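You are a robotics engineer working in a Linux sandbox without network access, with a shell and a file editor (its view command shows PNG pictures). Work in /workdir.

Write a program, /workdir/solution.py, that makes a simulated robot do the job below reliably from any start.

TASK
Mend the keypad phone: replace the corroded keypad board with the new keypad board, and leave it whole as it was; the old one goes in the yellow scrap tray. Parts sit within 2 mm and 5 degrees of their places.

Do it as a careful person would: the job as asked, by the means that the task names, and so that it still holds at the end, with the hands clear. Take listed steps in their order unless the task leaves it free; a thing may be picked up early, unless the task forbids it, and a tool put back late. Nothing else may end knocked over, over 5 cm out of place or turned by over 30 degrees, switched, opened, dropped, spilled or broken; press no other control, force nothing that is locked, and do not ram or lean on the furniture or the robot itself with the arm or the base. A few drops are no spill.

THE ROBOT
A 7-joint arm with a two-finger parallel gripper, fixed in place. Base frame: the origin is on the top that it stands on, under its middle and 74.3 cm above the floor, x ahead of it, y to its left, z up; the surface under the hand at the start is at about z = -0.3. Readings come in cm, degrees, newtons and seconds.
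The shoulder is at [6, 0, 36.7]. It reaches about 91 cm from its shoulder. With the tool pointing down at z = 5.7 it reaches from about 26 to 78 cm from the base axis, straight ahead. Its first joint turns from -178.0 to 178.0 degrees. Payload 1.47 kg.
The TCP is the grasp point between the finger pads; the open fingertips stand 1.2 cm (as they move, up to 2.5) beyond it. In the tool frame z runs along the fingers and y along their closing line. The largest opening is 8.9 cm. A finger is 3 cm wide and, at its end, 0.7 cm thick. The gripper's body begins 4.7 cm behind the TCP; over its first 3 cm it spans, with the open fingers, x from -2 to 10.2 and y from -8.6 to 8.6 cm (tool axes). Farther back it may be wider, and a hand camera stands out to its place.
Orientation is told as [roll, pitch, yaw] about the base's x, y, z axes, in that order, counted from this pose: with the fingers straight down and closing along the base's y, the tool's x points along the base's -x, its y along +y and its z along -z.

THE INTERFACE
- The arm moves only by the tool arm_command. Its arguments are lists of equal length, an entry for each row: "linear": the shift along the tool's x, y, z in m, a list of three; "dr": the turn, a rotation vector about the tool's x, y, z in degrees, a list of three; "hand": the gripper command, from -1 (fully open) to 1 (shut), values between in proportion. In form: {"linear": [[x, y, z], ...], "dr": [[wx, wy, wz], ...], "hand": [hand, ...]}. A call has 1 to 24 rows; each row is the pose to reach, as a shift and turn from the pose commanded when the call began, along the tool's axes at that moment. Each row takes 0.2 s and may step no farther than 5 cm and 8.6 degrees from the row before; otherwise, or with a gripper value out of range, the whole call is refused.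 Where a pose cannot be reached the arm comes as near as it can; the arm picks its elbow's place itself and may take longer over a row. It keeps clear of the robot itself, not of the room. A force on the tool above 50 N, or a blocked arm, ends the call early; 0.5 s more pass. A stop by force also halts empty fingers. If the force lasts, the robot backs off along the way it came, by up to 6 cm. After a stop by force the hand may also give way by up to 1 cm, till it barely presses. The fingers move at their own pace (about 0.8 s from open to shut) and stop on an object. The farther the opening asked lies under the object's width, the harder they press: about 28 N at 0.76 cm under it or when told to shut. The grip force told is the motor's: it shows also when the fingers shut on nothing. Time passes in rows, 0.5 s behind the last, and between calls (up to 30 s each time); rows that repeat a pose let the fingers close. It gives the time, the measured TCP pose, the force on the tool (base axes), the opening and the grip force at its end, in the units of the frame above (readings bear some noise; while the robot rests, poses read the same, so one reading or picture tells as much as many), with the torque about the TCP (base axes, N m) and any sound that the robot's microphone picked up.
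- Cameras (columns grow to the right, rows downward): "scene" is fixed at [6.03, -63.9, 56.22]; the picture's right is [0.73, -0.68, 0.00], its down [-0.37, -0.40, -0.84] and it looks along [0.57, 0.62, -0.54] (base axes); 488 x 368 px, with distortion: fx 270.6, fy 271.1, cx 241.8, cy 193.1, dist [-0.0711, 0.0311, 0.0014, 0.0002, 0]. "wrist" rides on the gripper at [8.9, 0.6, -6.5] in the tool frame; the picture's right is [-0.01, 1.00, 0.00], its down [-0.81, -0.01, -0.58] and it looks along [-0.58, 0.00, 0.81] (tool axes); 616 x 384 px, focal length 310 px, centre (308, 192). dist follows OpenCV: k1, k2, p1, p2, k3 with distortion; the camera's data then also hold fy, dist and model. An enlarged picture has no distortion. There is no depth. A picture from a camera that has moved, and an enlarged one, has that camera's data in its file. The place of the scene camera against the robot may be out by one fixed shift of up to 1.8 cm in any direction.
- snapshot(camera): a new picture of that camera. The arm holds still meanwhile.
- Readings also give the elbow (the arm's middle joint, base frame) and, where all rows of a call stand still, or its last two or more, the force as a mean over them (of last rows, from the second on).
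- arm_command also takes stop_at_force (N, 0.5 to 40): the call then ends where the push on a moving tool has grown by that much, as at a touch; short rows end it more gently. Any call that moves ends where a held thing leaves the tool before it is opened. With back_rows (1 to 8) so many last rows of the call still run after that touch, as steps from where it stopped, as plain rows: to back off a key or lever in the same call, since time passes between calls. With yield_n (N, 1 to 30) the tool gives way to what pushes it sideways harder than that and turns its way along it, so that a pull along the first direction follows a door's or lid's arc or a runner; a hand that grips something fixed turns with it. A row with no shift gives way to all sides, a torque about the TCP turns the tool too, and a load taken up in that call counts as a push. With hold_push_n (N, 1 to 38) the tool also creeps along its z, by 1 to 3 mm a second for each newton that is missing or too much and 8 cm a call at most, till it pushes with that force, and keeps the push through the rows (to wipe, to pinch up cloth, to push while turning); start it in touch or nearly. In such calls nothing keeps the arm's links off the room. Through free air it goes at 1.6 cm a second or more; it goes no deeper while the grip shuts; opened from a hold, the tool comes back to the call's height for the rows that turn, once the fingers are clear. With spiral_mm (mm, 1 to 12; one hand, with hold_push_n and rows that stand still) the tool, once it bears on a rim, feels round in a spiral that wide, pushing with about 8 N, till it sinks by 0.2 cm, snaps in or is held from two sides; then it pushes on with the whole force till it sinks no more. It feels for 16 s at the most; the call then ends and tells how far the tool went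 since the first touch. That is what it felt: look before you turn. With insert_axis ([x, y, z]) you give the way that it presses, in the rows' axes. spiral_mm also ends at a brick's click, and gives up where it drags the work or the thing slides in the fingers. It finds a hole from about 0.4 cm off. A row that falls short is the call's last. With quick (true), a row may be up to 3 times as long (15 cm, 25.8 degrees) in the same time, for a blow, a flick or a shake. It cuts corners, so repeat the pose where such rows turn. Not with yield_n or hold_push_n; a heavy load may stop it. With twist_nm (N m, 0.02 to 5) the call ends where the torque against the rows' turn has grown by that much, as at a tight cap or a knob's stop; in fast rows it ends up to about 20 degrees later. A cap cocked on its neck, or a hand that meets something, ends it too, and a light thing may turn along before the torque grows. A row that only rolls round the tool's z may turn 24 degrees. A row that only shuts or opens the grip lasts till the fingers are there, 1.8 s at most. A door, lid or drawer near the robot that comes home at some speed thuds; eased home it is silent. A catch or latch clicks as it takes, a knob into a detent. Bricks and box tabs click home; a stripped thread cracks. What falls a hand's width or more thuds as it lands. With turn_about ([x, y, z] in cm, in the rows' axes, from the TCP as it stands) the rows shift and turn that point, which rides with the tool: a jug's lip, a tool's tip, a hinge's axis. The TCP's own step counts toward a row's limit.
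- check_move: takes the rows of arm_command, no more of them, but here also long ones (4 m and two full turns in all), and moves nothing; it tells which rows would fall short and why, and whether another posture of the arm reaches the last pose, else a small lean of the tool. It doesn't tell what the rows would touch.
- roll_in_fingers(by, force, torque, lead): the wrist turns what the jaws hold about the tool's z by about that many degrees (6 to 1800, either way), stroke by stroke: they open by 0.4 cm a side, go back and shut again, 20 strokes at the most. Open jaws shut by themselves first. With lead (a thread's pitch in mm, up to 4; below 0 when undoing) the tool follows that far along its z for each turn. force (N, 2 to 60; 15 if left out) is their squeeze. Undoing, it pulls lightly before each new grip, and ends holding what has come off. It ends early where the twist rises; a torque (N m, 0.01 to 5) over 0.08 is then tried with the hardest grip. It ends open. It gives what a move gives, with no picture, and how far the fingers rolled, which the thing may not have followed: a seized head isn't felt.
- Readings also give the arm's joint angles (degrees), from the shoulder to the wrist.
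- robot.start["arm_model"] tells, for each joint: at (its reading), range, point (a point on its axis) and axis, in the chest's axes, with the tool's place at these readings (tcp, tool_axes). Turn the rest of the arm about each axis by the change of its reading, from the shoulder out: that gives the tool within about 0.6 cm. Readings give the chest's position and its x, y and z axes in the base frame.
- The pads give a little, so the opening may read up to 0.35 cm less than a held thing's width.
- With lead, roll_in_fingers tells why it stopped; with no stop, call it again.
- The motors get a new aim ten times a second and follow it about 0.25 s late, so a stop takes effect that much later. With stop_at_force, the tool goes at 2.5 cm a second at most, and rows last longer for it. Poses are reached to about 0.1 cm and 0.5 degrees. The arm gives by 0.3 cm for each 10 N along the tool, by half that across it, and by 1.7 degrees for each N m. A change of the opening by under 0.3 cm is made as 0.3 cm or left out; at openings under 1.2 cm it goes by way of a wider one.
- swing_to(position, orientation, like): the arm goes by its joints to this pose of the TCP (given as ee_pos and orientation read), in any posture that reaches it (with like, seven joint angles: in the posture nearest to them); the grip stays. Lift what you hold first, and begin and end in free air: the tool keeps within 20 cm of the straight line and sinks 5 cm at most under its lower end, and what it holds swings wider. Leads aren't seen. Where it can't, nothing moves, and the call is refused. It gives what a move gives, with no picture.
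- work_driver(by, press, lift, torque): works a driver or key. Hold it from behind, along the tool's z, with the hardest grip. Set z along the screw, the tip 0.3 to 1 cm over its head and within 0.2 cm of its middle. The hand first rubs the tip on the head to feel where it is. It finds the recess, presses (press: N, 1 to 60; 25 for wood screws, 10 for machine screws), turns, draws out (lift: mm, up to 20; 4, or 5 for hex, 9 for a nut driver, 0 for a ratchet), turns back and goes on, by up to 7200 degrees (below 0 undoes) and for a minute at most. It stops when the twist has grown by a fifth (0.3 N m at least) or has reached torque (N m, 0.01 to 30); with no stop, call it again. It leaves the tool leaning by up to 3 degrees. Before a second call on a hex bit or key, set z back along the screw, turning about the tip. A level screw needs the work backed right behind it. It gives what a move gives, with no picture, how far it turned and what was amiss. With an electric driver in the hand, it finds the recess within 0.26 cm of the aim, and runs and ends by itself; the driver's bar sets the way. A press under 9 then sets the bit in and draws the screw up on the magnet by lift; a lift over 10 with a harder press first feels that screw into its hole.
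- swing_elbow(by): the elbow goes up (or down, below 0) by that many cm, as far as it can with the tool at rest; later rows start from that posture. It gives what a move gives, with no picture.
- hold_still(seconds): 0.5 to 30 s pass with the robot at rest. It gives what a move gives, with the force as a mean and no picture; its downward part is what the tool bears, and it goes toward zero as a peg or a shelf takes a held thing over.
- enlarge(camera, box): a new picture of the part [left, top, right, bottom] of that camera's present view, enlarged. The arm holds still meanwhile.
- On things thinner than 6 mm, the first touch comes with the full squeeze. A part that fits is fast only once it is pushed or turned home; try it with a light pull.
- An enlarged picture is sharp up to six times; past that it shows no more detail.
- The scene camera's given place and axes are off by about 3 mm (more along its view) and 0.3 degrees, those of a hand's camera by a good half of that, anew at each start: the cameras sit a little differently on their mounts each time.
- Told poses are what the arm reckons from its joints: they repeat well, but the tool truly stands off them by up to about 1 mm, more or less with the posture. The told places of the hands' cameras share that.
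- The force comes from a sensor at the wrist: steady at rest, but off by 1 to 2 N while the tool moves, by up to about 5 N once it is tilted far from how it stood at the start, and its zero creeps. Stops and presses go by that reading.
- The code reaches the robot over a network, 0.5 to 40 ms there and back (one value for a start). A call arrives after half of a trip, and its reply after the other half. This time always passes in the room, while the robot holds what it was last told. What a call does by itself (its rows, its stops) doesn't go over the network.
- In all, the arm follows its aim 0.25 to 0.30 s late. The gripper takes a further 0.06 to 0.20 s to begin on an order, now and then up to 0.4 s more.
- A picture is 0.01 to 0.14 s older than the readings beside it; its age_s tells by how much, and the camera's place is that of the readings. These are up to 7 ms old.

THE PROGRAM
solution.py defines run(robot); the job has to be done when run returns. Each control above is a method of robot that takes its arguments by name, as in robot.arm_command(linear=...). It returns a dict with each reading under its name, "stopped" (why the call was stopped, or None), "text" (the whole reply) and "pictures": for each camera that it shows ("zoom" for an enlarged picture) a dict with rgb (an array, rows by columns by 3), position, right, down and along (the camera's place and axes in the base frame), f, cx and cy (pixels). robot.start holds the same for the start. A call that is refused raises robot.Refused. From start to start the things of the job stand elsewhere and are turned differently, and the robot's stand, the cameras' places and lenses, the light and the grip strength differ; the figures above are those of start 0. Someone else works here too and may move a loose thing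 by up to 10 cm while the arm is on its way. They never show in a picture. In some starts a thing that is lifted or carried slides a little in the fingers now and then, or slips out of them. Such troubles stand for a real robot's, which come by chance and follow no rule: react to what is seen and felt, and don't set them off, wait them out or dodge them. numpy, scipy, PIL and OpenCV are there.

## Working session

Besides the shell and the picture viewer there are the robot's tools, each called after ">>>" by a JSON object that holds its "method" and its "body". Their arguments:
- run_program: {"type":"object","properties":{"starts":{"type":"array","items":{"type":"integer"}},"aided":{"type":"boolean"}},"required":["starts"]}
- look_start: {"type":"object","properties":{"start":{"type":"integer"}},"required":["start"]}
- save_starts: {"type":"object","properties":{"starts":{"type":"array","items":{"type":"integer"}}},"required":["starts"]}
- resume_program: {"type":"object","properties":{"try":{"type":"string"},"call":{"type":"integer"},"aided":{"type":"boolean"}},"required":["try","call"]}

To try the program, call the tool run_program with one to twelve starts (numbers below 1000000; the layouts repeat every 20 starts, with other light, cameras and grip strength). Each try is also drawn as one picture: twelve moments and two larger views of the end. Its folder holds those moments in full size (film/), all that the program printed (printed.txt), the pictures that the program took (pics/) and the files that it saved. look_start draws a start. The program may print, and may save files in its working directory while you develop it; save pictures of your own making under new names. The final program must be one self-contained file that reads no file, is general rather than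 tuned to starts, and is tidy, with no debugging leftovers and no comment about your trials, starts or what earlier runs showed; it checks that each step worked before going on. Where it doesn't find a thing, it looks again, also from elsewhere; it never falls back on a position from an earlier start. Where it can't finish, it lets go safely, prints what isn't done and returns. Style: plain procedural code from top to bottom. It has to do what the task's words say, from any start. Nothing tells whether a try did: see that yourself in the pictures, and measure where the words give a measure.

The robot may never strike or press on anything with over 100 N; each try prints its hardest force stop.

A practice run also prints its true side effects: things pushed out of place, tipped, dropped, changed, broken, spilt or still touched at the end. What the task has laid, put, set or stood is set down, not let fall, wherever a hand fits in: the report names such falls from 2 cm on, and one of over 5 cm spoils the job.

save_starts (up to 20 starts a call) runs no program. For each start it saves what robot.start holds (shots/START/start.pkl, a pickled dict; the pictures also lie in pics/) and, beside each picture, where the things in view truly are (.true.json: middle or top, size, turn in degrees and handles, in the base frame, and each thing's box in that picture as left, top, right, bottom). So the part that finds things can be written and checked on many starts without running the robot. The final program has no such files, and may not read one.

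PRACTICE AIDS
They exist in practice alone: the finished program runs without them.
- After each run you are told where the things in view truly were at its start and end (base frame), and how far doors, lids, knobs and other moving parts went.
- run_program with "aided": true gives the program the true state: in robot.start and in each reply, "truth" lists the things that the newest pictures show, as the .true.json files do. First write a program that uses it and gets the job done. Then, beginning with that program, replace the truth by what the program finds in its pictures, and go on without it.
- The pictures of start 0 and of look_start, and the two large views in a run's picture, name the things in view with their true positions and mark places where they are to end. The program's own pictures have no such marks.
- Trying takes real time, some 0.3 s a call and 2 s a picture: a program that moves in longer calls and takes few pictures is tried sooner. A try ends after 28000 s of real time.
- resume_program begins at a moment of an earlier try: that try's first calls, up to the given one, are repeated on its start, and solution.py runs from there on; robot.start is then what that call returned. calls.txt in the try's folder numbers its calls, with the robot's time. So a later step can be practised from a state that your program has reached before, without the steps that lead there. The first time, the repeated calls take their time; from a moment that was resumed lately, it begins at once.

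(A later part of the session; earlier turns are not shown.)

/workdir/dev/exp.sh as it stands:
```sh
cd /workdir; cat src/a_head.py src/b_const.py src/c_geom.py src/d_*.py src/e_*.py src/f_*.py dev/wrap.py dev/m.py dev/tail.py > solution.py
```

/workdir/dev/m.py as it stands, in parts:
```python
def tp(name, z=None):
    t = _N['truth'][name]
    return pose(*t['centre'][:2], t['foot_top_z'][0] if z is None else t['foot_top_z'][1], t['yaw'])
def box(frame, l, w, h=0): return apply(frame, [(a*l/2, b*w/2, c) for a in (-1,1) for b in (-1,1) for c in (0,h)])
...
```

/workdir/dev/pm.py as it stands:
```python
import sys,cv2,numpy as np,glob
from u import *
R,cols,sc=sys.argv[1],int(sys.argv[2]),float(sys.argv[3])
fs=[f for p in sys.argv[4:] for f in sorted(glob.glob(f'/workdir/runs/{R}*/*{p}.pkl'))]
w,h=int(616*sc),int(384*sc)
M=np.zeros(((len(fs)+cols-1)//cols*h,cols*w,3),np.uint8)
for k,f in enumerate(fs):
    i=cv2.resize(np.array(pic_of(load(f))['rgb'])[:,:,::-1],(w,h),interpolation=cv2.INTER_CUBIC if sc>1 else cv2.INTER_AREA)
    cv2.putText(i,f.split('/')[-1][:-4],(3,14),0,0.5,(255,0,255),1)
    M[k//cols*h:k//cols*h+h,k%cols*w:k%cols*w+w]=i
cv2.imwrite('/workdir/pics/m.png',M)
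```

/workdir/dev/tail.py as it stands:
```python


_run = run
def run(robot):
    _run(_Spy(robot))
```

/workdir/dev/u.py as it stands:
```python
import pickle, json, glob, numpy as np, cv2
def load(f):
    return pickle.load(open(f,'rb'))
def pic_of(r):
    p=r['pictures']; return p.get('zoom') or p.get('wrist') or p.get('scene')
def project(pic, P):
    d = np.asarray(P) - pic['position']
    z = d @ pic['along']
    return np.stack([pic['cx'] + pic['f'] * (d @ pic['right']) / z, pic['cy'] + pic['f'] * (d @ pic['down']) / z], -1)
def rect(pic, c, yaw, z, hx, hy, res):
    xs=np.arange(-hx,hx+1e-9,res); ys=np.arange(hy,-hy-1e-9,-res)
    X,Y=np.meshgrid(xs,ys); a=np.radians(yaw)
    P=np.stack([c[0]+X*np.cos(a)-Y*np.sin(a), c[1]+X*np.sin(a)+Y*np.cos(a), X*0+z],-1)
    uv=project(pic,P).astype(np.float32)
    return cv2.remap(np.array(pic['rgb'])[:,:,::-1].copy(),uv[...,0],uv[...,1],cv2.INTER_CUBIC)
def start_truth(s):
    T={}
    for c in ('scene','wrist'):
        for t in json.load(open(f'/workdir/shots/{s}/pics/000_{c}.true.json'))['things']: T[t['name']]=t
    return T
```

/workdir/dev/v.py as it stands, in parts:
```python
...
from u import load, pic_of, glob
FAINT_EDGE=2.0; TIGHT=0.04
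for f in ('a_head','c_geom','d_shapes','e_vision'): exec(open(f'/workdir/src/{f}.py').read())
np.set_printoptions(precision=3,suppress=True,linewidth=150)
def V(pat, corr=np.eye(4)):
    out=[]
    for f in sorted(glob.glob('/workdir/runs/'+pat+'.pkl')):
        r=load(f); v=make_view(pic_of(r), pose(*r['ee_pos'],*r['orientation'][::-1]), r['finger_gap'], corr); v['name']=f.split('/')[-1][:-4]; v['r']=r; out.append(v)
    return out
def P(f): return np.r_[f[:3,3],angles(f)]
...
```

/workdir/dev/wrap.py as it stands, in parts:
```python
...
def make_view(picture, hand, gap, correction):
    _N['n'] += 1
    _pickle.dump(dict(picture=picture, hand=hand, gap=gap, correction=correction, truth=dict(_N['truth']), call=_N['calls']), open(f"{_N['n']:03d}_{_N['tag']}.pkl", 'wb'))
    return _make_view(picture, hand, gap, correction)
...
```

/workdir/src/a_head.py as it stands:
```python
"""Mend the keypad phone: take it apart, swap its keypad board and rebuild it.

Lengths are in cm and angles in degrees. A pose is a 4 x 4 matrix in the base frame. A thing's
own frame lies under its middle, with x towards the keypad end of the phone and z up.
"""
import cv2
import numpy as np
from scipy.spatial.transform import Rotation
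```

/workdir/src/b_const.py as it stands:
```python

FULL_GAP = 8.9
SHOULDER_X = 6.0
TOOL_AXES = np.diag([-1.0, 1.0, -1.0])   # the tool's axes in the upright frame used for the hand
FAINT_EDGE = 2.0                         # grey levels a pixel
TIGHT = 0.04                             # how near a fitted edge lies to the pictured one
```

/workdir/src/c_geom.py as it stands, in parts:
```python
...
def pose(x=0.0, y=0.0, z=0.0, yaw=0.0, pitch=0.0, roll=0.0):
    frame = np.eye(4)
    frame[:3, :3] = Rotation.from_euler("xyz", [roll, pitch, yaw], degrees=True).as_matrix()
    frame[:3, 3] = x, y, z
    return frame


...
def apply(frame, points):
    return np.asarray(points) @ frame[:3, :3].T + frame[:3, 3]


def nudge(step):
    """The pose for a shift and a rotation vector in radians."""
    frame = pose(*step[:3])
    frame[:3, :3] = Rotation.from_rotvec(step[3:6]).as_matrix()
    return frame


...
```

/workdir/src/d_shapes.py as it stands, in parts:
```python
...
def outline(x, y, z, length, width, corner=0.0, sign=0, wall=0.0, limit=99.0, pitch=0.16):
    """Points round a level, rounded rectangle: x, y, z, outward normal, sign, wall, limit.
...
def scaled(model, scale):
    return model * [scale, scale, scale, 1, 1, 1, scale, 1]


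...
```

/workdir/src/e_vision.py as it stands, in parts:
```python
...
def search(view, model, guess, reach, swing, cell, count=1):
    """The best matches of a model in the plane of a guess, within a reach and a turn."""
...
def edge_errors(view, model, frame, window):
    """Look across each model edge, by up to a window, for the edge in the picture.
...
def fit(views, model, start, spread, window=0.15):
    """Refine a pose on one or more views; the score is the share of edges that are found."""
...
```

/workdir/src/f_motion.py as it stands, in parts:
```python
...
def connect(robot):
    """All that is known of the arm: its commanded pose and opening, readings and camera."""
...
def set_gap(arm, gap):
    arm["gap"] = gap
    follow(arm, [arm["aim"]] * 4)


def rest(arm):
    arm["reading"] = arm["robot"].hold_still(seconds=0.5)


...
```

>>> {"method": "run_program", "body": {"starts": [100,101,102,103,104,105,106,108,109,110], "aided": true}}

```text
start 100: the program ran to its end; ended at 81 s after 54 calls; force stops 0; side effects: none; picture: runs/019_start100/film.png
truly, at the start (base frame, cm): new keypad board middle [64.6, 26.2, 1.1], turned -6.0 degrees; rubber keymat middle [48.1, 23.6, 2.5], turned -6.0 degrees; red front shell middle [45.3, 23.8, 2.2], turned -6.0 degrees; yellow scrap tray top [52.1, 10.1, 0.1], turned 15.0 degrees; yellow scrap tray middle [52.1, 10.1, 0.8], turned 15.0 degrees
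truly, at the end (base frame, cm): new keypad board middle [64.6, 26.2, 1.1], turned -6.0 degrees; rubber keymat middle [48.1, 23.6, 2.5], turned -6.0 degrees; red front shell middle [45.3, 23.8, 2.2], turned -6.0 degrees; yellow scrap tray top [52.1, 10.1, 0.1], turned 15.0 degrees; yellow scrap tray middle [52.1, 10.1, 0.8], turned 15.0 degrees; spare parts mat middle [26.5, 26.6, 0.2], turned -6.0 degrees; circuit board mat middle [65.0, 29.5, 0.3], turned -6.0 degrees; keypad phone leaflet middle [47.9, 49.7, 13.8], turned -6.0 degrees; copper heat plate middle [13.4, 33.4, 0.9], turned -6.0 degrees; narrow cover plate middle [8.5, 33.9, 0.9], turned -6.0 degrees; small parts mat middle [7.1, 28.5, 0.3], turned -6.0 degrees; link ribbon middle [8.1, 39.2, 1.1], turned -6.0 degrees
[21|6] [4.4, 27.1, 25.0, 129.7, -24.5, 27.6, -125.2]
[24|7] [22.0, 24.6, 8.5, 130.5, -8.1, 25.4, -47.0]
[27|8] [42.3, 24.8, -10.2, 130.6, 10.4, 25.2, 29.6]
[30|9] [59.9, 27.6, -26.8, 129.7, 26.8, 27.8, 107.5]
[34|10] new True 64.2 [32.2, 58.1, -7.4, 72.5, 8.0, 49.9, 29.0]
[37|11] new True 64.2 [27.1, 50.3, -7.6, 87.4, 8.4, 42.9, 22.0]
[42|12] mat True 33.6 [57.2, 11.5, -1.4, 149.6, 0.5, 19.0, 61.3]
[45|13] mat True 33.6 [52.2, 2.7, -3.6, 162.9, 0.4, 14.4, 54.2]
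[50|14] tray True 47.2 [26.3, 26.4, -8.5, 127.7, 8.6, 26.5, -4.0]
[53|15] tray True 47.2 [17.3, 26.9, -9.1, 126.9, 9.2, 27.0, -14.1]

start 101: the program ran to its end; ended at 81 s after 55 calls; force stops 0; side effects: none; picture: runs/019_start101/film.png
truly, at the start (base frame, cm): new keypad board middle [42.1, 1.3, 1.2], turned -133.0 degrees; rubber keymat middle [50.7, 17.9, 2.7], turned -128.0 degrees; red front shell middle [52.4, 20.2, 2.4], turned -128.0 degrees; yellow scrap tray top [35.1, 20.5, 0.1], turned -151.0 degrees; yellow scrap tray middle [35.1, 20.5, 0.9], turned -151.0 degrees; spare parts mat middle [65.0, 34.5, 0.4], turned -128.0 degrees
truly, at the end (base frame, cm): new keypad board middle [42.1, 1.3, 1.2], turned -133.0 degrees; rubber keymat middle [50.7, 17.9, 2.7], turned -128.0 degrees; red front shell middle [52.4, 20.2, 2.4], turned -128.0 degrees; yellow scrap tray top [35.1, 20.5, 0.1], turned -151.0 degrees; yellow scrap tray middle [35.1, 20.5, 0.9], turned -151.0 degrees; spare parts mat middle [65.0, 34.5, 0.4], turned -128.0 degrees; circuit board mat middle [44.7, -1.2, 0.4], turned -133.0 degrees; keypad phone leaflet middle [72.6, 2.3, 12.5], turned -129.0 degrees; small parts mat middle [77.0, 49.8, 0.3], turned -128.0 degrees; link ribbon middle [85.3, 43.3, 1.1], turned -128.0 degrees
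[21|6] [0.8, 32.5, 22.4, 119.3, -22.8, 32.1, -102.5]
[24|7] [18.0, 30.3, 5.3, 120.0, -5.4, 30.0, -24.9]
[27|8] [35.9, 30.8, -12.1, 119.9, 12.1, 30.5, 52.8]
[30|9] [54.0, 35.0, -30.3, 118.6, 31.1, 34.2, 128.1]
[35|10] new True 36.1 [8.1, 13.4, -0.9, 156.2, 0.7, 10.2, -40.5]
[38|11] new True 36.1 [-0.8, 19.5, -1.0, 145.0, 1.4, 15.5, -50.2]
[43|12] mat True 68.3 [31.6, 56.0, 2.8, 70.5, -3.0, 53.6, -16.9]
[46|13] mat True 68.3 [25.9, 64.0, 2.6, 55.5, -2.8, 60.5, -23.5]
[51|14] tray True 35.6 [39.5, 12.9, 1.7, 151.0, -1.8, 16.1, 14.1]
[54|15] tray True 35.6 [29.1, 11.9, -0.3, 152.7, -0.2, 15.3, 0.2]

start 102: the program ran to its end; ended at 83 s after 55 calls; force stops 0; side effects: none; picture: runs/019_start102/film.png
truly, at the start (base frame, cm): new keypad board middle [31.5, -3.5, 1.1], turned -141.0 degrees; rubber keymat middle [42.3, 10.9, 2.7], turned -138.0 degrees; red front shell middle [44.5, 12.9, 2.3], turned -138.0 degrees; yellow scrap tray top [22.1, 6.6, 0.0], turned -116.0 degrees; spare parts mat middle [59.3, 24.7, 0.2], turned -138.0 degrees; keypad phone leaflet middle [62.1, -6.6, 12.8], turned -139.0 degrees; selfie camera middle [66.0, 39.0, 0.9], turned -138.0 degrees; yellow scrap tray middle [22.1, 6.6, 0.8], turned -116.0 degrees; camera bezel middle [69.6, 34.4, 0.9], turned -138.0 degrees; vibration motor middle [64.1, 44.5, 0.9], turned -138.0 degrees; copper heat plate middle [73.8, 29.2, 0.8], turned -138.0 degrees; circuit board mat middle [33.8, -6.4, 0.2], turned -141.0 degrees; small camera module middle [69.8, 42.3, 1.0], turned -138.0 degrees; loudspeaker box middle [73.7, 38.1, 1.0], turned -138.0 degrees
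truly, at the end (base frame, cm): new keypad board middle [31.5, -3.5, 1.1], turned -141.0 degrees; rubber keymat middle [42.3, 10.9, 2.7], turned -138.0 degrees; red front shell middle [44.5, 12.9, 2.3], turned -138.0 degrees; yellow scrap tray top [22.1, 6.6, 0.0], turned -116.0 degrees; spare parts mat middle [59.3, 24.7, 0.2], turned -138.0 degrees; circuit board mat middle [33.8, -6.4, 0.2], turned -141.0 degrees; keypad phone leaflet middle [62.1, -6.6, 12.8], turned -139.0 degrees; yellow scrap tray middle [22.1, 6.6, 0.8], turned -116.0 degrees; camera bezel middle [69.6, 34.4, 0.9], turned -138.0 degrees; copper heat plate middle [73.8, 29.2, 0.8], turned -138.0 degrees; narrow cover plate middle [77.5, 32.5, 0.8], turned -138.0 degrees; loudspeaker box middle [73.7, 38.1, 1.0], turned -138.0 degrees; small parts mat middle [73.9, 37.7, 0.2], turned -138.0 degrees; link ribbon middle [82.0, 28.6, 1.0], turned -138.0 degrees; charging board middle [77.6, 41.5, 0.9], turned -138.0 degrees
[21|6] [-1.5, 19.0, 17.8, 141.5, -16.2, 21.3, -101.5]
[24|7] [16.3, 17.9, 2.0, 141.9, -1.2, 20.3, -22.9]
[27|8] [34.5, 18.5, -14.1, 141.9, 13.7, 20.5, 56.1]
[30|9] [54.0, 21.6, -31.5, 140.9, 29.7, 23.1, 128.3]
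[35|10] new True 25.7 [11.8, 3.4, -6.9, 175.0, 18.6, 1.8, -52.4]
[38|11] new True 25.7 [1.5, 9.5, -10.5, 164.3, 16.2, 6.7, -63.8]
[43|12] mat True 58.7 [33.5, 39.2, -5.4, 102.0, 5.7, 39.0, -16.9]
[46|13] mat True 58.7 [27.3, 43.0, -7.2, 95.1, 7.5, 42.3, -25.3]
[51|14] tray False 17.4 [58.0, -15.2, -50.9, 181.0, -53.8, 14.7, 4.3]
[54|15] tray True 17.4 [57.0, -9.6, -62.2, 178.0, -52.3, 10.7, -17.2]

start 103: the program ran to its end; ended at 81 s after 55 calls; force stops 0; side effects: none; picture: runs/019_start103/film.png
truly, at the start (base frame, cm): new keypad board middle [35.0, 3.2, 1.0], turned -128.0 degrees; rubber keymat middle [44.7, 19.8, 2.4], turned -129.0 degrees; red front shell middle [46.4, 21.9, 2.0], turned -129.0 degrees; yellow scrap tray top [26.1, 23.4, -0.1], turned -117.0 degrees; spare parts mat middle [59.1, 36.1, 0.1], turned -129.0 degrees; yellow scrap tray middle [26.1, 23.4, 0.6], turned -117.0 degrees; keypad phone leaflet middle [67.7, 4.7, 13.1], turned -129.0 degrees; circuit board mat middle [38.0, 0.9, 0.2], turned -128.0 degrees; camera bezel middle [67.5, 47.2, 1.0], turned -129.0 degrees; selfie camera middle [63.5, 50.8, 1.0], turned -129.0 degrees; copper heat plate middle [72.1, 43.0, 0.9], turned -129.0 degrees; vibration motor middle [61.1, 55.7, 1.0], turned -129.0 degrees
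truly, at the end (base frame, cm): new keypad board middle [35.0, 3.2, 1.0], turned -128.0 degrees; rubber keymat middle [44.7, 19.8, 2.4], turned -129.0 degrees; red front shell middle [46.4, 21.9, 2.0], turned -129.0 degrees; yellow scrap tray top [26.1, 23.4, -0.1], turned -117.0 degrees; spare parts mat middle [59.1, 36.1, 0.1], turned -129.0 degrees; yellow scrap tray middle [26.1, 23.4, 0.6], turned -117.0 degrees; circuit board mat middle [38.0, 0.9, 0.2], turned -128.0 degrees; keypad phone leaflet middle [67.7, 4.7, 13.1], turned -129.0 degrees; small parts mat middle [71.3, 51.3, 0.2], turned -129.0 degrees
[21|6] [6.0, 26.5, 20.8, 130.1, -21.3, 26.4, -97.0]
[24|7] [23.7, 24.7, 4.4, 130.6, -4.0, 24.8, -19.7]
[27|8] [44.1, 25.6, -14.5, 130.3, 14.8, 25.5, 56.5]
[30|9] [60.6, 28.8, -29.9, 129.4, 30.3, 28.3, 128.1]
[35|10] new True 29.2 [16.2, 7.0, -2.6, 169.2, 4.5, 3.6, -42.6]
[38|11] new True 29.2 [9.1, 12.9, -5.8, 158.4, 8.4, 8.7, -56.6]
[43|12] mat True 64.2 [37.7, 48.3, 0.1, 85.0, -0.2, 46.9, -13.3]
[46|13] mat True 64.2 [30.9, 52.8, -0.1, 76.9, 0.1, 50.2, -20.3]
[51|14] tray True 30.8 [48.4, 5.8, 7.4, 162.9, -2.9, 11.1, -4.3]
[54|15] tray True 30.8 [38.1, 8.1, 3.8, 159.4, -1.5, 12.5, -19.6]

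start 104: the program ran to its end; ended at 78 s after 54 calls; force stops 0; side effects: none; picture: runs/019_start104/film.png
truly, at the start (base frame, cm): new keypad board middle [68.7, 28.7, 0.9], turned -1.0 degrees; rubber keymat middle [48.3, 24.7, 2.4], turned -1.0 degrees; red front shell middle [45.6, 24.7, 2.1], turned -1.0 degrees; yellow scrap tray top [60.2, 16.4, 0.0], turned 10.0 degrees; spare parts mat middle [26.7, 26.1, 0.2], turned -1.0 degrees; keypad phone leaflet middle [48.0, 52.2, 12.0], turned -1.0 degrees; small parts mat middle [7.2, 26.4, 0.2], turned -1.0 degrees
truly, at the end (base frame, cm): new keypad board middle [68.7, 28.7, 0.9], turned -1.0 degrees; rubber keymat middle [48.3, 24.7, 2.4], turned -1.0 degrees; red front shell middle [45.6, 24.7, 2.1], turned -1.0 degrees; yellow scrap tray top [60.2, 16.4, 0.0], turned 10.0 degrees; yellow scrap tray middle [60.2, 16.4, 0.6], turned 10.0 degrees; spare parts mat middle [26.7, 26.1, 0.2], turned -1.0 degrees; keypad phone leaflet middle [48.0, 52.2, 12.0], turned -1.0 degrees; circuit board mat middle [68.8, 32.4, 0.2], turned -1.0 degrees; small parts mat middle [7.2, 26.4, 0.2], turned -1.0 degrees
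[21|6] [3.1, 29.0, 27.0, 127.9, -27.3, 28.5, -127.3]
[24|7] [22.2, 25.9, 9.1, 128.9, -8.9, 25.8, -50.9]
[27|8] [40.5, 25.9, -7.9, 128.7, 8.0, 26.0, 27.2]
[30|9] [60.0, 29.0, -26.2, 127.7, 26.5, 28.7, 103.9]
[34|10] new True 69.0 [30.5, 71.6, -6.7, 47.2, 7.4, 61.6, 26.1]
[37|11] new True 69.0 [25.8, 60.9, -6.8, 67.4, 7.7, 52.2, 19.1]
[42|12] mat True 33.3 [57.0, 11.2, -1.5, 150.3, 0.2, 18.6, 56.3]
[45|13] mat True 33.3 [51.4, 3.0, -4.1, 162.8, -0.1, 14.3, 48.2]
[50|14] tray True 56.6 [28.7, 40.2, -8.5, 102.8, 8.9, 37.7, 5.1]
[53|15] tray True 56.6 [21.1, 38.9, -8.9, 105.4, 9.2, 36.6, -3.2]

start 105: the program ran to its end; ended at 82 s after 55 calls; force stops 0; side effects: none; picture: runs/019_start105/film.png
truly, at the start (base frame, cm): new keypad board middle [36.7, 3.0, 1.2], turned -132.0 degrees; rubber keymat middle [47.5, 17.8, 2.4], turned -134.0 degrees; red front shell middle [49.3, 19.6, 2.1], turned -134.0 degrees; yellow scrap tray top [29.6, 29.8, 0.1], turned -161.0 degrees; yellow scrap tray middle [29.6, 29.8, 0.8], turned -161.0 degrees; spare parts mat middle [63.3, 32.5, 0.4], turned -134.0 degrees; circuit board mat middle [39.5, 0.5, 0.4], turned -132.0 degrees; keypad phone leaflet middle [70.3, 2.1, 13.8], turned -135.0 degrees; camera bezel middle [72.6, 42.7, 1.0], turned -134.0 degrees; vibration motor middle [66.7, 52.2, 1.1], turned -134.0 degrees; copper heat plate middle [77.0, 38.0, 1.0], turned -134.0 degrees
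truly, at the end (base frame, cm): new keypad board middle [36.7, 3.0, 1.2], turned -132.0 degrees; rubber keymat middle [47.5, 17.8, 2.4], turned -134.0 degrees; red front shell middle [49.3, 19.6, 2.1], turned -134.0 degrees; yellow scrap tray top [29.6, 29.8, 0.1], turned -161.0 degrees; spare parts mat middle [63.3, 32.5, 0.4], turned -134.0 degrees; circuit board mat middle [39.5, 0.5, 0.4], turned -132.0 degrees; yellow scrap tray middle [29.6, 29.8, 0.8], turned -161.0 degrees; keypad phone leaflet middle [70.3, 2.1, 13.8], turned -135.0 degrees; small parts mat middle [76.9, 46.5, 0.3], turned -134.0 degrees; link ribbon middle [85.3, 38.3, 1.1], turned -134.0 degrees
[21|6] [2.2, 28.4, 20.8, 126.6, -21.2, 28.2, -96.5]
[24|7] [20.0, 26.6, 4.1, 126.9, -3.8, 26.7, -19.2]
[27|8] [40.0, 27.5, -14.7, 126.8, 15.3, 27.3, 57.0]
[30|9] [55.9, 30.9, -30.0, 125.8, 31.0, 30.4, 127.9]
[35|10] new True 30.8 [14.3, 8.5, -1.8, 165.7, 3.9, 5.8, -39.1]
[38|11] new True 30.8 [4.1, 13.9, -2.7, 155.6, 4.2, 10.6, -50.4]
[43|12] mat True 65.9 [33.1, 51.0, -0.2, 79.6, 0.2, 49.2, -13.3]
[46|13] mat True 65.9 [26.5, 56.0, -0.3, 70.4, 0.4, 53.4, -20.0]
[51|14] tray True 38.0 [58.2, 17.7, -1.6, 142.8, 0.9, 19.5, 36.9]
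[54|15] tray True 38.0 [49.8, 12.5, -3.0, 151.5, 1.7, 15.9, 26.2]

start 106: the program ran to its end; ended at 80 s after 55 calls; force stops 0; side effects: none; picture: runs/019_start106/film.png
truly, at the start (base frame, cm): new keypad board middle [26.8, -6.6, 1.1], turned -139.0 degrees; rubber keymat middle [38.6, 6.6, 2.4], turned -140.0 degrees; red front shell middle [40.6, 8.3, 2.1], turned -140.0 degrees; yellow scrap tray top [25.9, 10.2, 0.0], turned -137.0 degrees; yellow scrap tray middle [25.9, 10.2, 0.7], turned -137.0 degrees; spare parts mat middle [55.7, 19.9, 0.2], turned -140.0 degrees; vibration motor middle [60.9, 39.4, 1.0], turned -140.0 degrees
truly, at the end (base frame, cm): new keypad board middle [26.8, -6.6, 1.1], turned -139.0 degrees; rubber keymat middle [38.6, 6.6, 2.4], turned -140.0 degrees; red front shell middle [40.6, 8.3, 2.1], turned -140.0 degrees; yellow scrap tray top [25.9, 10.2, 0.0], turned -137.0 degrees; yellow scrap tray middle [25.9, 10.2, 0.7], turned -137.0 degrees; spare parts mat middle [55.7, 19.9, 0.2], turned -140.0 degrees; circuit board mat middle [29.1, -9.2, 0.2], turned -139.0 degrees; keypad phone leaflet middle [59.8, -10.9, 13.7], turned -140.0 degrees; camera bezel middle [66.1, 29.3, 0.9], turned -140.0 degrees; copper heat plate middle [70.1, 24.1, 0.8], turned -140.0 degrees; narrow cover plate middle [73.9, 27.3, 0.9], turned -140.0 degrees; loudspeaker box middle [70.4, 32.9, 1.0], turned -140.0 degrees; small parts mat middle [70.6, 32.5, 0.2], turned -140.0 degrees; link ribbon middle [78.4, 23.4, 1.0], turned -140.0 degrees
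[21|6] [-3.9, 12.8, 15.0, 151.9, -12.2, 16.0, -107.5]
[24|7] [13.4, 12.3, 0.1, 152.1, 0.4, 15.7, -26.9]
[27|8] [31.4, 13.0, -15.4, 151.9, 12.4, 16.0, 54.5]
[30|9] [52.0, 15.6, -33.0, 151.0, 28.9, 17.9, 128.9]
[35|10] new True 21.8 [29.1, 1.1, -58.4, 180.4, -49.6, -1.5, -20.5]
[38|11] new True 21.8 [-33.2, 5.9, 7.3, 171.0, -11.1, 3.2, -55.7]
[43|12] mat True 53.5 [4.2, 33.8, 22.3, 115.0, -21.6, 35.3, 0.8]
[46|13] mat True 53.5 [-1.8, 37.1, 20.9, 108.7, -20.8, 37.9, -8.3]
[51|14] tray True 22.4 [14.8, -5.9, 31.5, 178.3, 23.8, 7.3, -20.6]
[54|15] tray True 22.4 [-2.7, -2.7, 23.1, 175.0, 7.1, 7.3, -29.7]

start 108: the program ran to its end; ended at 79 s after 54 calls; force stops 0; side effects: none; picture: runs/019_start108/film.png
truly, at the start (base frame, cm): new keypad board middle [64.9, 32.1, 1.1], turned 8.0 degrees; rubber keymat middle [47.8, 26.5, 2.5], turned 3.0 degrees; red front shell middle [45.0, 26.4, 2.2], turned 3.0 degrees; yellow scrap tray top [63.7, 10.4, 0.0], turned 19.0 degrees; keypad phone leaflet middle [43.6, 53.1, 12.4], turned 2.0 degrees; spare parts mat middle [25.9, 26.5, 0.2], turned 3.0 degrees; small parts mat middle [6.5, 25.6, 0.2], turned 3.0 degrees
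truly, at the end (base frame, cm): new keypad board middle [64.9, 32.1, 1.1], turned 8.0 degrees; rubber keymat middle [47.8, 26.5, 2.5], turned 3.0 degrees; red front shell middle [45.0, 26.4, 2.2], turned 3.0 degrees; yellow scrap tray top [63.7, 10.4, 0.0], turned 19.0 degrees; spare parts mat middle [25.9, 26.5, 0.2], turned 3.0 degrees; circuit board mat middle [64.4, 35.4, 0.3], turned 8.0 degrees; keypad phone leaflet middle [43.6, 53.1, 12.4], turned 2.0 degrees; yellow scrap tray middle [63.7, 10.4, 0.7], turned 19.0 degrees; selfie camera middle [11.5, 19.9, 1.0], turned 3.0 degrees; small parts mat middle [6.5, 25.6, 0.2], turned 3.0 degrees; link ribbon middle [5.9, 37.1, 1.0], turned 3.0 degrees
[21|6] [5.6, 29.2, 27.0, 127.0, -27.1, 29.3, -129.4]
[24|7] [23.0, 26.2, 10.5, 128.0, -10.6, 26.6, -51.4]
[27|8] [42.7, 26.0, -8.1, 128.0, 8.2, 26.4, 25.0]
[30|9] [60.4, 28.6, -24.8, 127.3, 25.2, 28.7, 103.1]
[34|10] new True 67.1 [34.5, 63.9, -4.6, 61.2, 4.9, 55.3, 21.8]
[37|11] new True 67.1 [29.8, 56.9, -6.4, 74.7, 6.9, 48.9, 13.9]
[42|12] mat True 33.1 [57.0, 10.9, 0.1, 150.8, 0.1, 18.6, 54.1]
[45|13] mat True 33.1 [50.8, 3.0, -2.4, 162.8, 0.6, 14.5, 44.9]
[50|14] tray True 58.6 [20.4, 41.5, -7.0, 100.2, 7.4, 39.0, -9.7]
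[53|15] tray True 58.6 [12.7, 43.4, -7.2, 96.6, 7.6, 40.7, -17.3]

start 109: the program ran to its end; ended at 82 s after 55 calls; force stops 0; side effects: none; picture: runs/019_start109/film.png
truly, at the start (base frame, cm): new keypad board middle [32.2, -7.2, 1.4], turned -137.0 degrees; rubber keymat middle [41.2, 6.9, 2.9], turned -137.0 degrees; red front shell middle [43.2, 8.8, 2.6], turned -137.0 degrees; yellow scrap tray top [24.6, 10.4, 0.4], turned -156.0 degrees; keypad phone leaflet middle [59.8, -12.7, 13.9], turned -135.0 degrees; circuit board mat middle [34.6, -9.7, 0.5], turned -137.0 degrees; spare parts mat middle [57.7, 21.2, 0.6], turned -137.0 degrees; yellow scrap tray middle [24.6, 10.4, 1.1], turned -156.0 degrees; copper heat plate middle [71.9, 26.2, 1.3], turned -137.0 degrees; camera bezel middle [67.6, 31.2, 1.3], turned -137.0 degrees
truly, at the end (base frame, cm): new keypad board middle [32.2, -7.2, 1.4], turned -137.0 degrees; rubber keymat middle [41.2, 6.9, 2.9], turned -137.0 degrees; red front shell middle [43.2, 8.8, 2.6], turned -137.0 degrees; yellow scrap tray top [24.6, 10.4, 0.4], turned -156.0 degrees; yellow scrap tray middle [24.6, 10.4, 1.1], turned -156.0 degrees; spare parts mat middle [57.7, 21.2, 0.6], turned -137.0 degrees; circuit board mat middle [34.6, -9.7, 0.5], turned -137.0 degrees; keypad phone leaflet middle [59.8, -12.7, 13.9], turned -135.0 degrees; camera bezel middle [67.6, 31.2, 1.3], turned -137.0 degrees; copper heat plate middle [71.9, 26.2, 1.3], turned -137.0 degrees; narrow cover plate middle [75.4, 29.6, 1.3], turned -137.0 degrees; loudspeaker box middle [71.6, 35.0, 1.5], turned -137.0 degrees; small camera module middle [67.6, 39.0, 1.5], turned -137.0 degrees; small parts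 mat middle [71.8, 34.6, 0.6], turned -137.0 degrees; link ribbon middle [80.0, 26.0, 1.5], turned -137.0 degrees
[21|6] [-6.6, 15.3, 17.5, 146.8, -14.7, 18.9, -108.5]
[24|7] [10.2, 14.5, 2.6, 146.8, -1.5, 18.8, -29.1]
[27|8] [28.1, 14.9, -13.1, 146.7, 10.4, 19.1, 52.4]
[30|9] [49.0, 17.4, -31.4, 146.1, 26.8, 20.6, 130.2]
[35|10] new True 27.2 [8.3, 3.6, -13.2, 173.6, 16.8, 3.1, -64.5]
[38|11] new True 27.2 [-1.3, 11.0, -13.7, 160.8, 17.3, 8.9, -74.7]
[43|12] mat True 55.9 [33.0, 34.3, -7.1, 110.1, 6.6, 36.2, -21.2]
[46|13] mat True 55.9 [26.6, 38.6, -8.9, 102.5, 8.6, 39.7, -30.0]
[51|14] tray True 21.3 [42.9, -6.9, -4.8, 178.5, -4.9, 8.3, 19.1]
[54|15] tray True 21.3 [27.2, -8.1, -14.2, 179.7, -14.5, 8.3, 3.6]

start 110: the program ran to its end; ended at 84 s after 55 calls; force stops 0; side effects: none; picture: runs/019_start110/film.png
truly, at the start (base frame, cm): new keypad board middle [32.6, 2.7, 0.7], turned -127.0 degrees; rubber keymat middle [41.6, 17.4, 1.9], turned -130.0 degrees; red front shell middle [43.2, 19.3, 1.6], turned -130.0 degrees; yellow scrap tray top [20.7, 18.7, -0.4], turned -162.0 degrees; keypad phone leaflet middle [63.5, 2.7, 12.1], turned -129.0 degrees; circuit board mat middle [35.5, 0.5, -0.1], turned -127.0 degrees
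truly, at the end (base frame, cm): new keypad board middle [32.6, 2.7, 0.7], turned -127.0 degrees; rubber keymat middle [41.6, 17.4, 1.9], turned -130.0 degrees; red front shell middle [43.2, 19.3, 1.6], turned -130.0 degrees; yellow scrap tray top [20.7, 18.7, -0.4], turned -162.0 degrees; spare parts mat middle [56.1, 33.3, -0.2], turned -130.0 degrees; circuit board mat middle [35.5, 0.5, -0.1], turned -127.0 degrees; yellow scrap tray middle [20.7, 18.7, 0.3], turned -162.0 degrees; keypad phone leaflet middle [63.5, 2.7, 12.1], turned -129.0 degrees
[21|6] [5.5, 21.9, 19.4, 138.7, -20.0, 21.7, -97.7]
[24|7] [25.7, 20.5, 1.4, 139.2, -0.7, 20.4, -22.6]
[27|8] [45.0, 21.4, -15.5, 138.9, 15.6, 21.2, 55.8]
[30|9] [61.8, 24.5, -30.6, 137.7, 31.4, 24.0, 127.0]
[35|10] new True 26.7 [16.3, 5.8, -1.2, 173.4, 8.3, 0.8, -46.3]
[38|11] new True 26.7 [9.2, 11.4, -5.9, 162.5, 10.3, 6.4, -59.9]
[43|12] mat True 60.2 [39.4, 42.0, -2.3, 97.5, 2.4, 40.8, -14.3]
[46|13] mat True 60.2 [32.1, 45.7, -2.5, 90.5, 2.6, 44.0, -21.6]
[51|14] tray True 23.8 [55.8, 2.1, 2.9, 170.1, -2.3, 7.9, 42.6]
[54|15] tray True 23.8 [46.8, -3.7, -5.1, 178.4, -3.9, 5.3, 27.6]
```

```bash
cd /workdir/dev && python - <<'EOF'
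import re
s=open('v.py').read()
s=s.replace("FAINT_EDGE=2.0; TIGHT=0.04\nfor f in ('a_head','c_geom','d_shapes','e_vision'): exec(open(f'/workdir/src/{f}.py').read())","for f in sorted(glob.glob('/workdir/src/*.py')): exec(compile(open(f).read(),f,'exec'))")
s=s.replace("def V(pat, corr=np.eye(4)):","def V(pat, corr=None):")
s=s.replace("r=load(f); v=make_view(pic_of(r), pose(*r['ee_pos'],*r['orientation'][::-1]), r['finger_gap'], corr);","r=load(f); v=make_view(r['picture'],r['hand'],r['gap'],r['correction'] if corr is None else corr) if 'picture' in r else make_view(pic_of(r), pose(*r['ee_pos'],*r['orientation'][::-1]), r['finger_gap'], np.eye(4) if corr is None else corr);")
open('v.py','w').write(s)
s=open('u.py').read()
s=s.replace("    p=r['pictures'];","    if 'picture' in r: return r['picture']\n    p=r['pictures'];")
open('u.py','w').write(s)
EOF
python pm.py 018 3 1 survey cal new mat tray
```

```text
(no output)
```

View /workdir/pics/m.png

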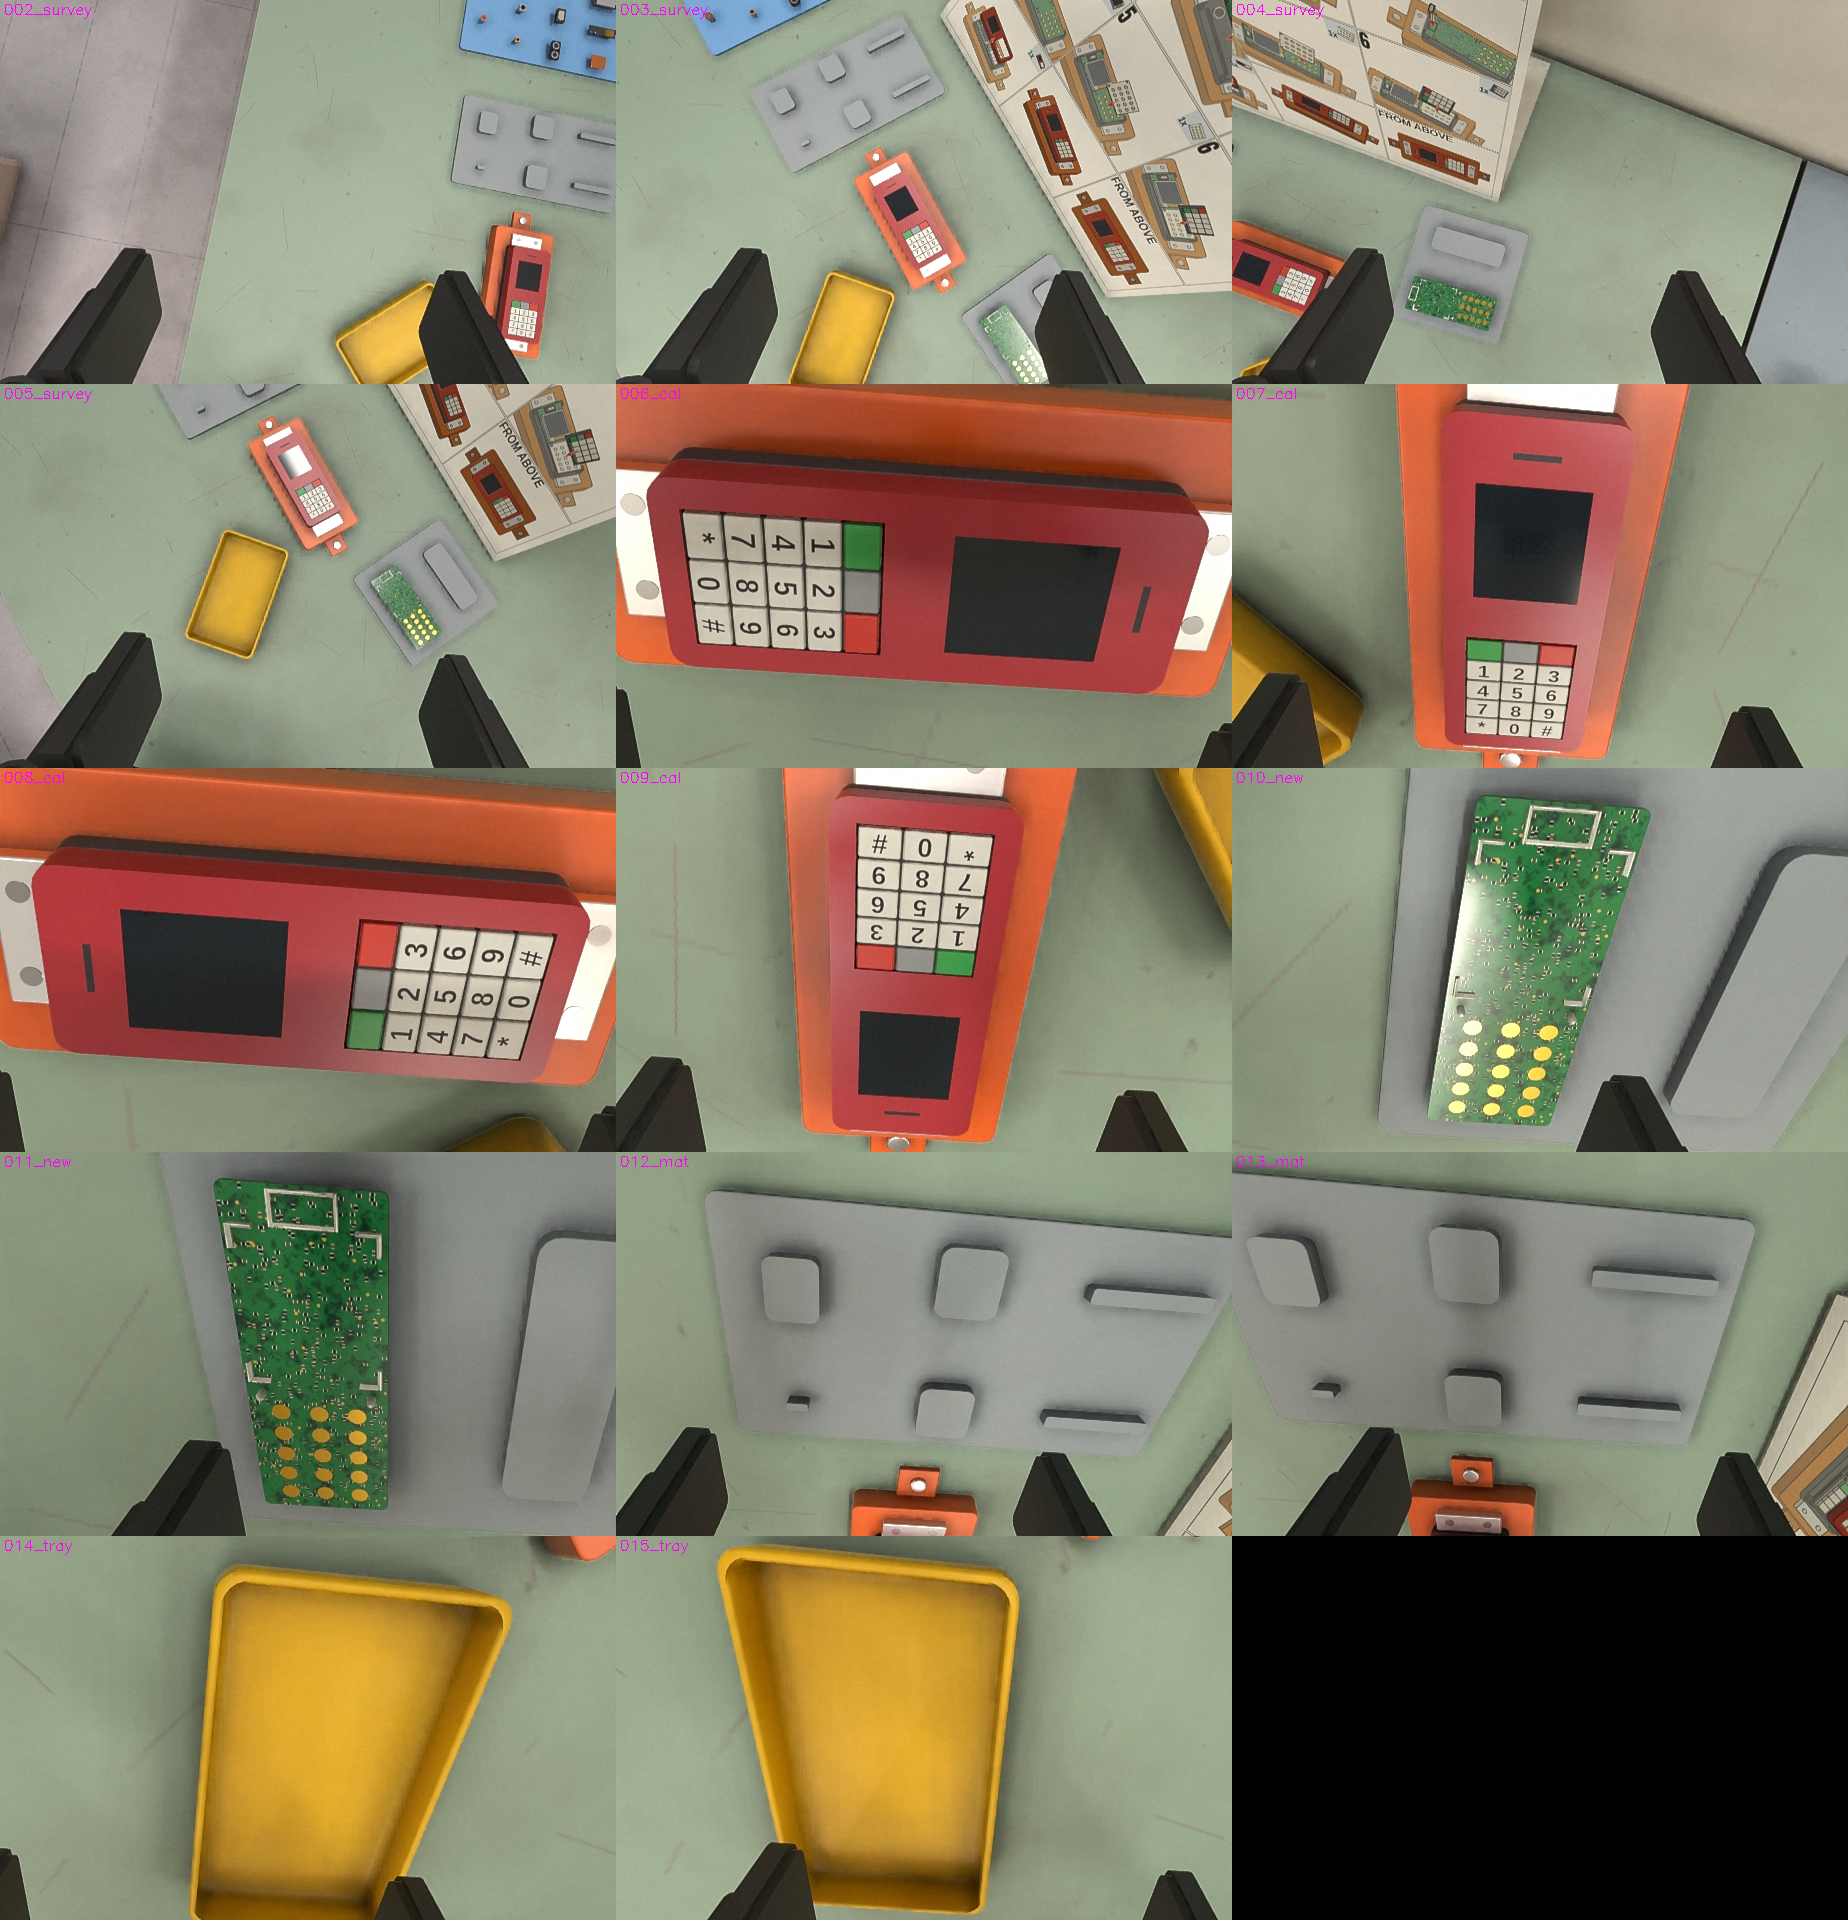

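```bash
cd /workdir/dev && cat > t3.py <<'EOF'
from v import *
from scipy.optimize import least_squares
def shell(wx=-2.18,wl=3.354,ww=2.962,wc=.06,L=11.2,W=4.7,c=.6,kx=2.92,kpx=.795,kpy=1.095,kl=.76,kw=1.01,kz=.936,oz=.87):
    keys=[outline(kx+kpx*i,kpy*j,kz,kl,kw,0.08,1,limit=.12) for i in range(-1,3) for j in (-1,0,1)]
    return np.vstack([outline(wx,0,.9,wl,ww,wc,0), outline(0,0,oz,L,W,c,0), *keys])
M=shell()
for run in sorted(glob.glob('/workdir/runs/01[89]*')):
  vs=V(run.split('/')[-1]+'/*cal'); t=vs[0]['r']['truth']['red front shell']; f=pose(*t['centre'][:2],t['foot_top_z'][0],t['yaw']); s=t['size'][0]/11.2
  D=[];Q=[]
  for v in vs:
    sc,g=search(v,scaled(M,s),f,1,4,.05)[0]
    g,q=fit([v],scaled(M,s),g,[1,1,1,1,1,10]); g,q=fit([v],scaled(M,s),g,[1,1,1,1,1,10],.06); Q.append(q)
    D.append((v,g,*edge_errors(v,scaled(M,s),g,.04)))
  def res(x,per=False):
    out=[]
    for v,g,pts,err,sl,cl in D:
        w=apply(f@nudge(x[:6]),pts*(1+x[6])); loc=apply(np.linalg.inv(v['told']@nudge(x[7:13])),w)
        w=apply(v['told'],loc)
        out.append(((w-apply(g,pts))*sl).sum(1))
    if per: return np.array([np.sqrt((r**2).mean()) for r in out])
    return np.r_[np.concatenate(out),x*pri]
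  pri=np.r_[0,0,0,0,0,0,0,[.3/.2]*3,[.3/.003]*3]
  x=least_squares(res,np.zeros(13)).x
  print(run[-8:],P(nudge(x[:6])),round(s,3),round(s*(1+x[6]),3),P(nudge(x[7:13])),res(x,True),np.round(Q,2))
EOF
python t3.py
```

```text
8_start7 [-0.009 -0.055  0.116  0.398  0.116  0.035] 1.045 1.052 [-0.099  0.01   0.001  0.003 -0.019 -0.021] [0.016 0.019 0.016 0.012] [0.85 0.86 0.86 0.8 ]
start100 [-0.074 -0.15  -0.438  0.406  0.243 -0.129] 1.0 1.023 [ 0.087  0.038  0.013  0.016  0.052 -0.007] [0.014 0.014 0.012 0.015] [0.88 0.84 0.82 0.8 ]
start101 [-0.028  0.018  0.376 -0.069  0.158  0.019] 1.036 1.037 [ 0.077  0.006  0.009  0.013  0.034 -0.007] [0.02  0.022 0.014 0.012] [0.81 0.86 0.86 0.82]
start102 [ 0.011  0.014  0.255 -0.314  0.19   0.125] 1.062 1.047 [ 0.061  0.016  0.007 -0.     0.012  0.022] [0.01  0.012 0.018 0.016] [0.84 0.87 0.84 0.82]
start103 [ 0.06  -0.04  -0.292  0.024  0.087  0.169] 0.964 1.0 [ 0.267  0.024  0.025 -0.014  0.035  0.038] [0.016 0.015 0.009 0.011] [0.76 0.8  0.79 0.78]
start104 [ 0.053  0.005  0.228 -0.111  0.142 -0.141] 0.955 0.962 [ 0.088  0.006  0.018 -0.019 -0.013  0.014] [0.014 0.014 0.012 0.011] [0.87 0.84 0.8  0.86]
start105 [-0.004 -0.002 -0.104 -0.311  0.011  0.105] 0.929 0.963 [ 0.151  0.028  0.015  0.002  0.049 -0.014] [0.012 0.005 0.012 0.018] [0.8  0.75 0.86 0.73]
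start106 [-0.095 -0.042 -0.023  0.211  0.105  0.21 ] 0.964 0.985 [ 0.106  0.009  0.015 -0.007  0.008 -0.019] [0.015 0.018 0.02  0.016] [0.81 0.85 0.84 0.78]
start108 [-0.03  -0.048  0.047 -0.416  0.17   0.047] 1.018 1.029 [-0.083  0.04   0.013 -0.015 -0.037  0.01 ] [0.019 0.022 0.02  0.016] [0.86 0.86 0.8  0.85]
start109 [-0.055 -0.004 -0.005  0.543  0.088  0.106] 1.027 1.038 [ 0.154 -0.015  0.007  0.003  0.038  0.01 ] [0.008 0.011 0.024 0.02 ] [0.84 0.85 0.84 0.8 ]
start110 [-0.031 -0.03  -0.098  0.41   0.076 -0.175] 0.929 0.957 [-0.004  0.02   0.007 -0.014 -0.023  0.008] [0.016 0.01  0.013 0.016] [0.73 0.74 0.78 0.81]
```

```bash
cd /workdir && head -c 600 runs/015_start7/printed.txt; echo; grep -n -i resum runs/015_start7/* runs/017_start7/calls.txt 2>/dev/null | head -5; sed -n 18,36p runs/015_start7/calls.txt | tr '\n' ';'; cat > dev/m.py <<'EOF'

def run(robot):
    arm = connect(robot)
    def g(x):
        set_gap(arm, x); return arm['reading']['finger_gap']
    for op in (4.5, 4.53, 4.56, 4.8):
        out=[]
        for c in np.arange(4.04, 3.83, -0.02):
            a=g(op); b=g(c); out.append(f'{a}>{c:.2f}:{b}')
        print(op, *out)
    out=[]
    for c in np.arange(4.04, 3.83, -0.02):
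        g(8.9); a=g(4.5); b=g(c); out.append(f'{a}>{c:.2f}:{b}')
    print('full', *out)
    print([ (rest(arm), arm['reading']['finger_gap'])[1] for i in range(8)])
EOF
sh dev/exp.sh
```

```text
settle 20 [-0.013  0.016  0.003]
settle 19 [ 0.007  0.006 -0.007]
keymat grip t 136.2 [48.94, 9.63, 5.03] [-0.1, -0.1, -131.7] F [-0.2, 0.1, 0.4] T [-0.01, -0.04, 0.0] gap 3.37 grip 0.5 ['mean force: [-0.09, 0.0, 0.36]']
lift t 137.6 [48.93, 9.67, 5.44] [-0.1, 0.0, -131.7] F [0.0, 0.0, 0.0] T [0.0, 0.0, 0.0] gap 3.37 grip 1.0 []
lift t 139.4 [48.95, 9.64, 6.63] [-0.1, -0.1, -131.8] F [-0.1, -0.2, 0.2] T [0.03, -0.02, 0.0] gap 3.37 grip 0.0 []
     rubber keymat [49.1, 9.8, 4.2] [4.8, 4.0, 0.5] -132.0 0 [4.0, 4.5]
set t 144.5 [61.43, 23.14, 3.62] [-0.1, -0.1, -131.8] F [-0.6, 0.1, 1.4] T [0.05,
18 27.9 s arm_command;19 28.0 s enlarge;20 31.3 s arm_command;21 32.7 s arm_command;22 34.7 s arm_command;23 38.0 s arm_command;24 40.0 s arm_command;25 40.9 s arm_command;26 42.8 s arm_command;27 44.6 s arm_command;28 45.6 s arm_command;29 47.5 s arm_command;30 50.9 s arm_command;31 50.9 s enlarge;32 53.2 s arm_command;33 53.2 s enlarge;34 54.8 s arm_command;35 54.8 s enlarge;36 60.2 s arm_command;
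```

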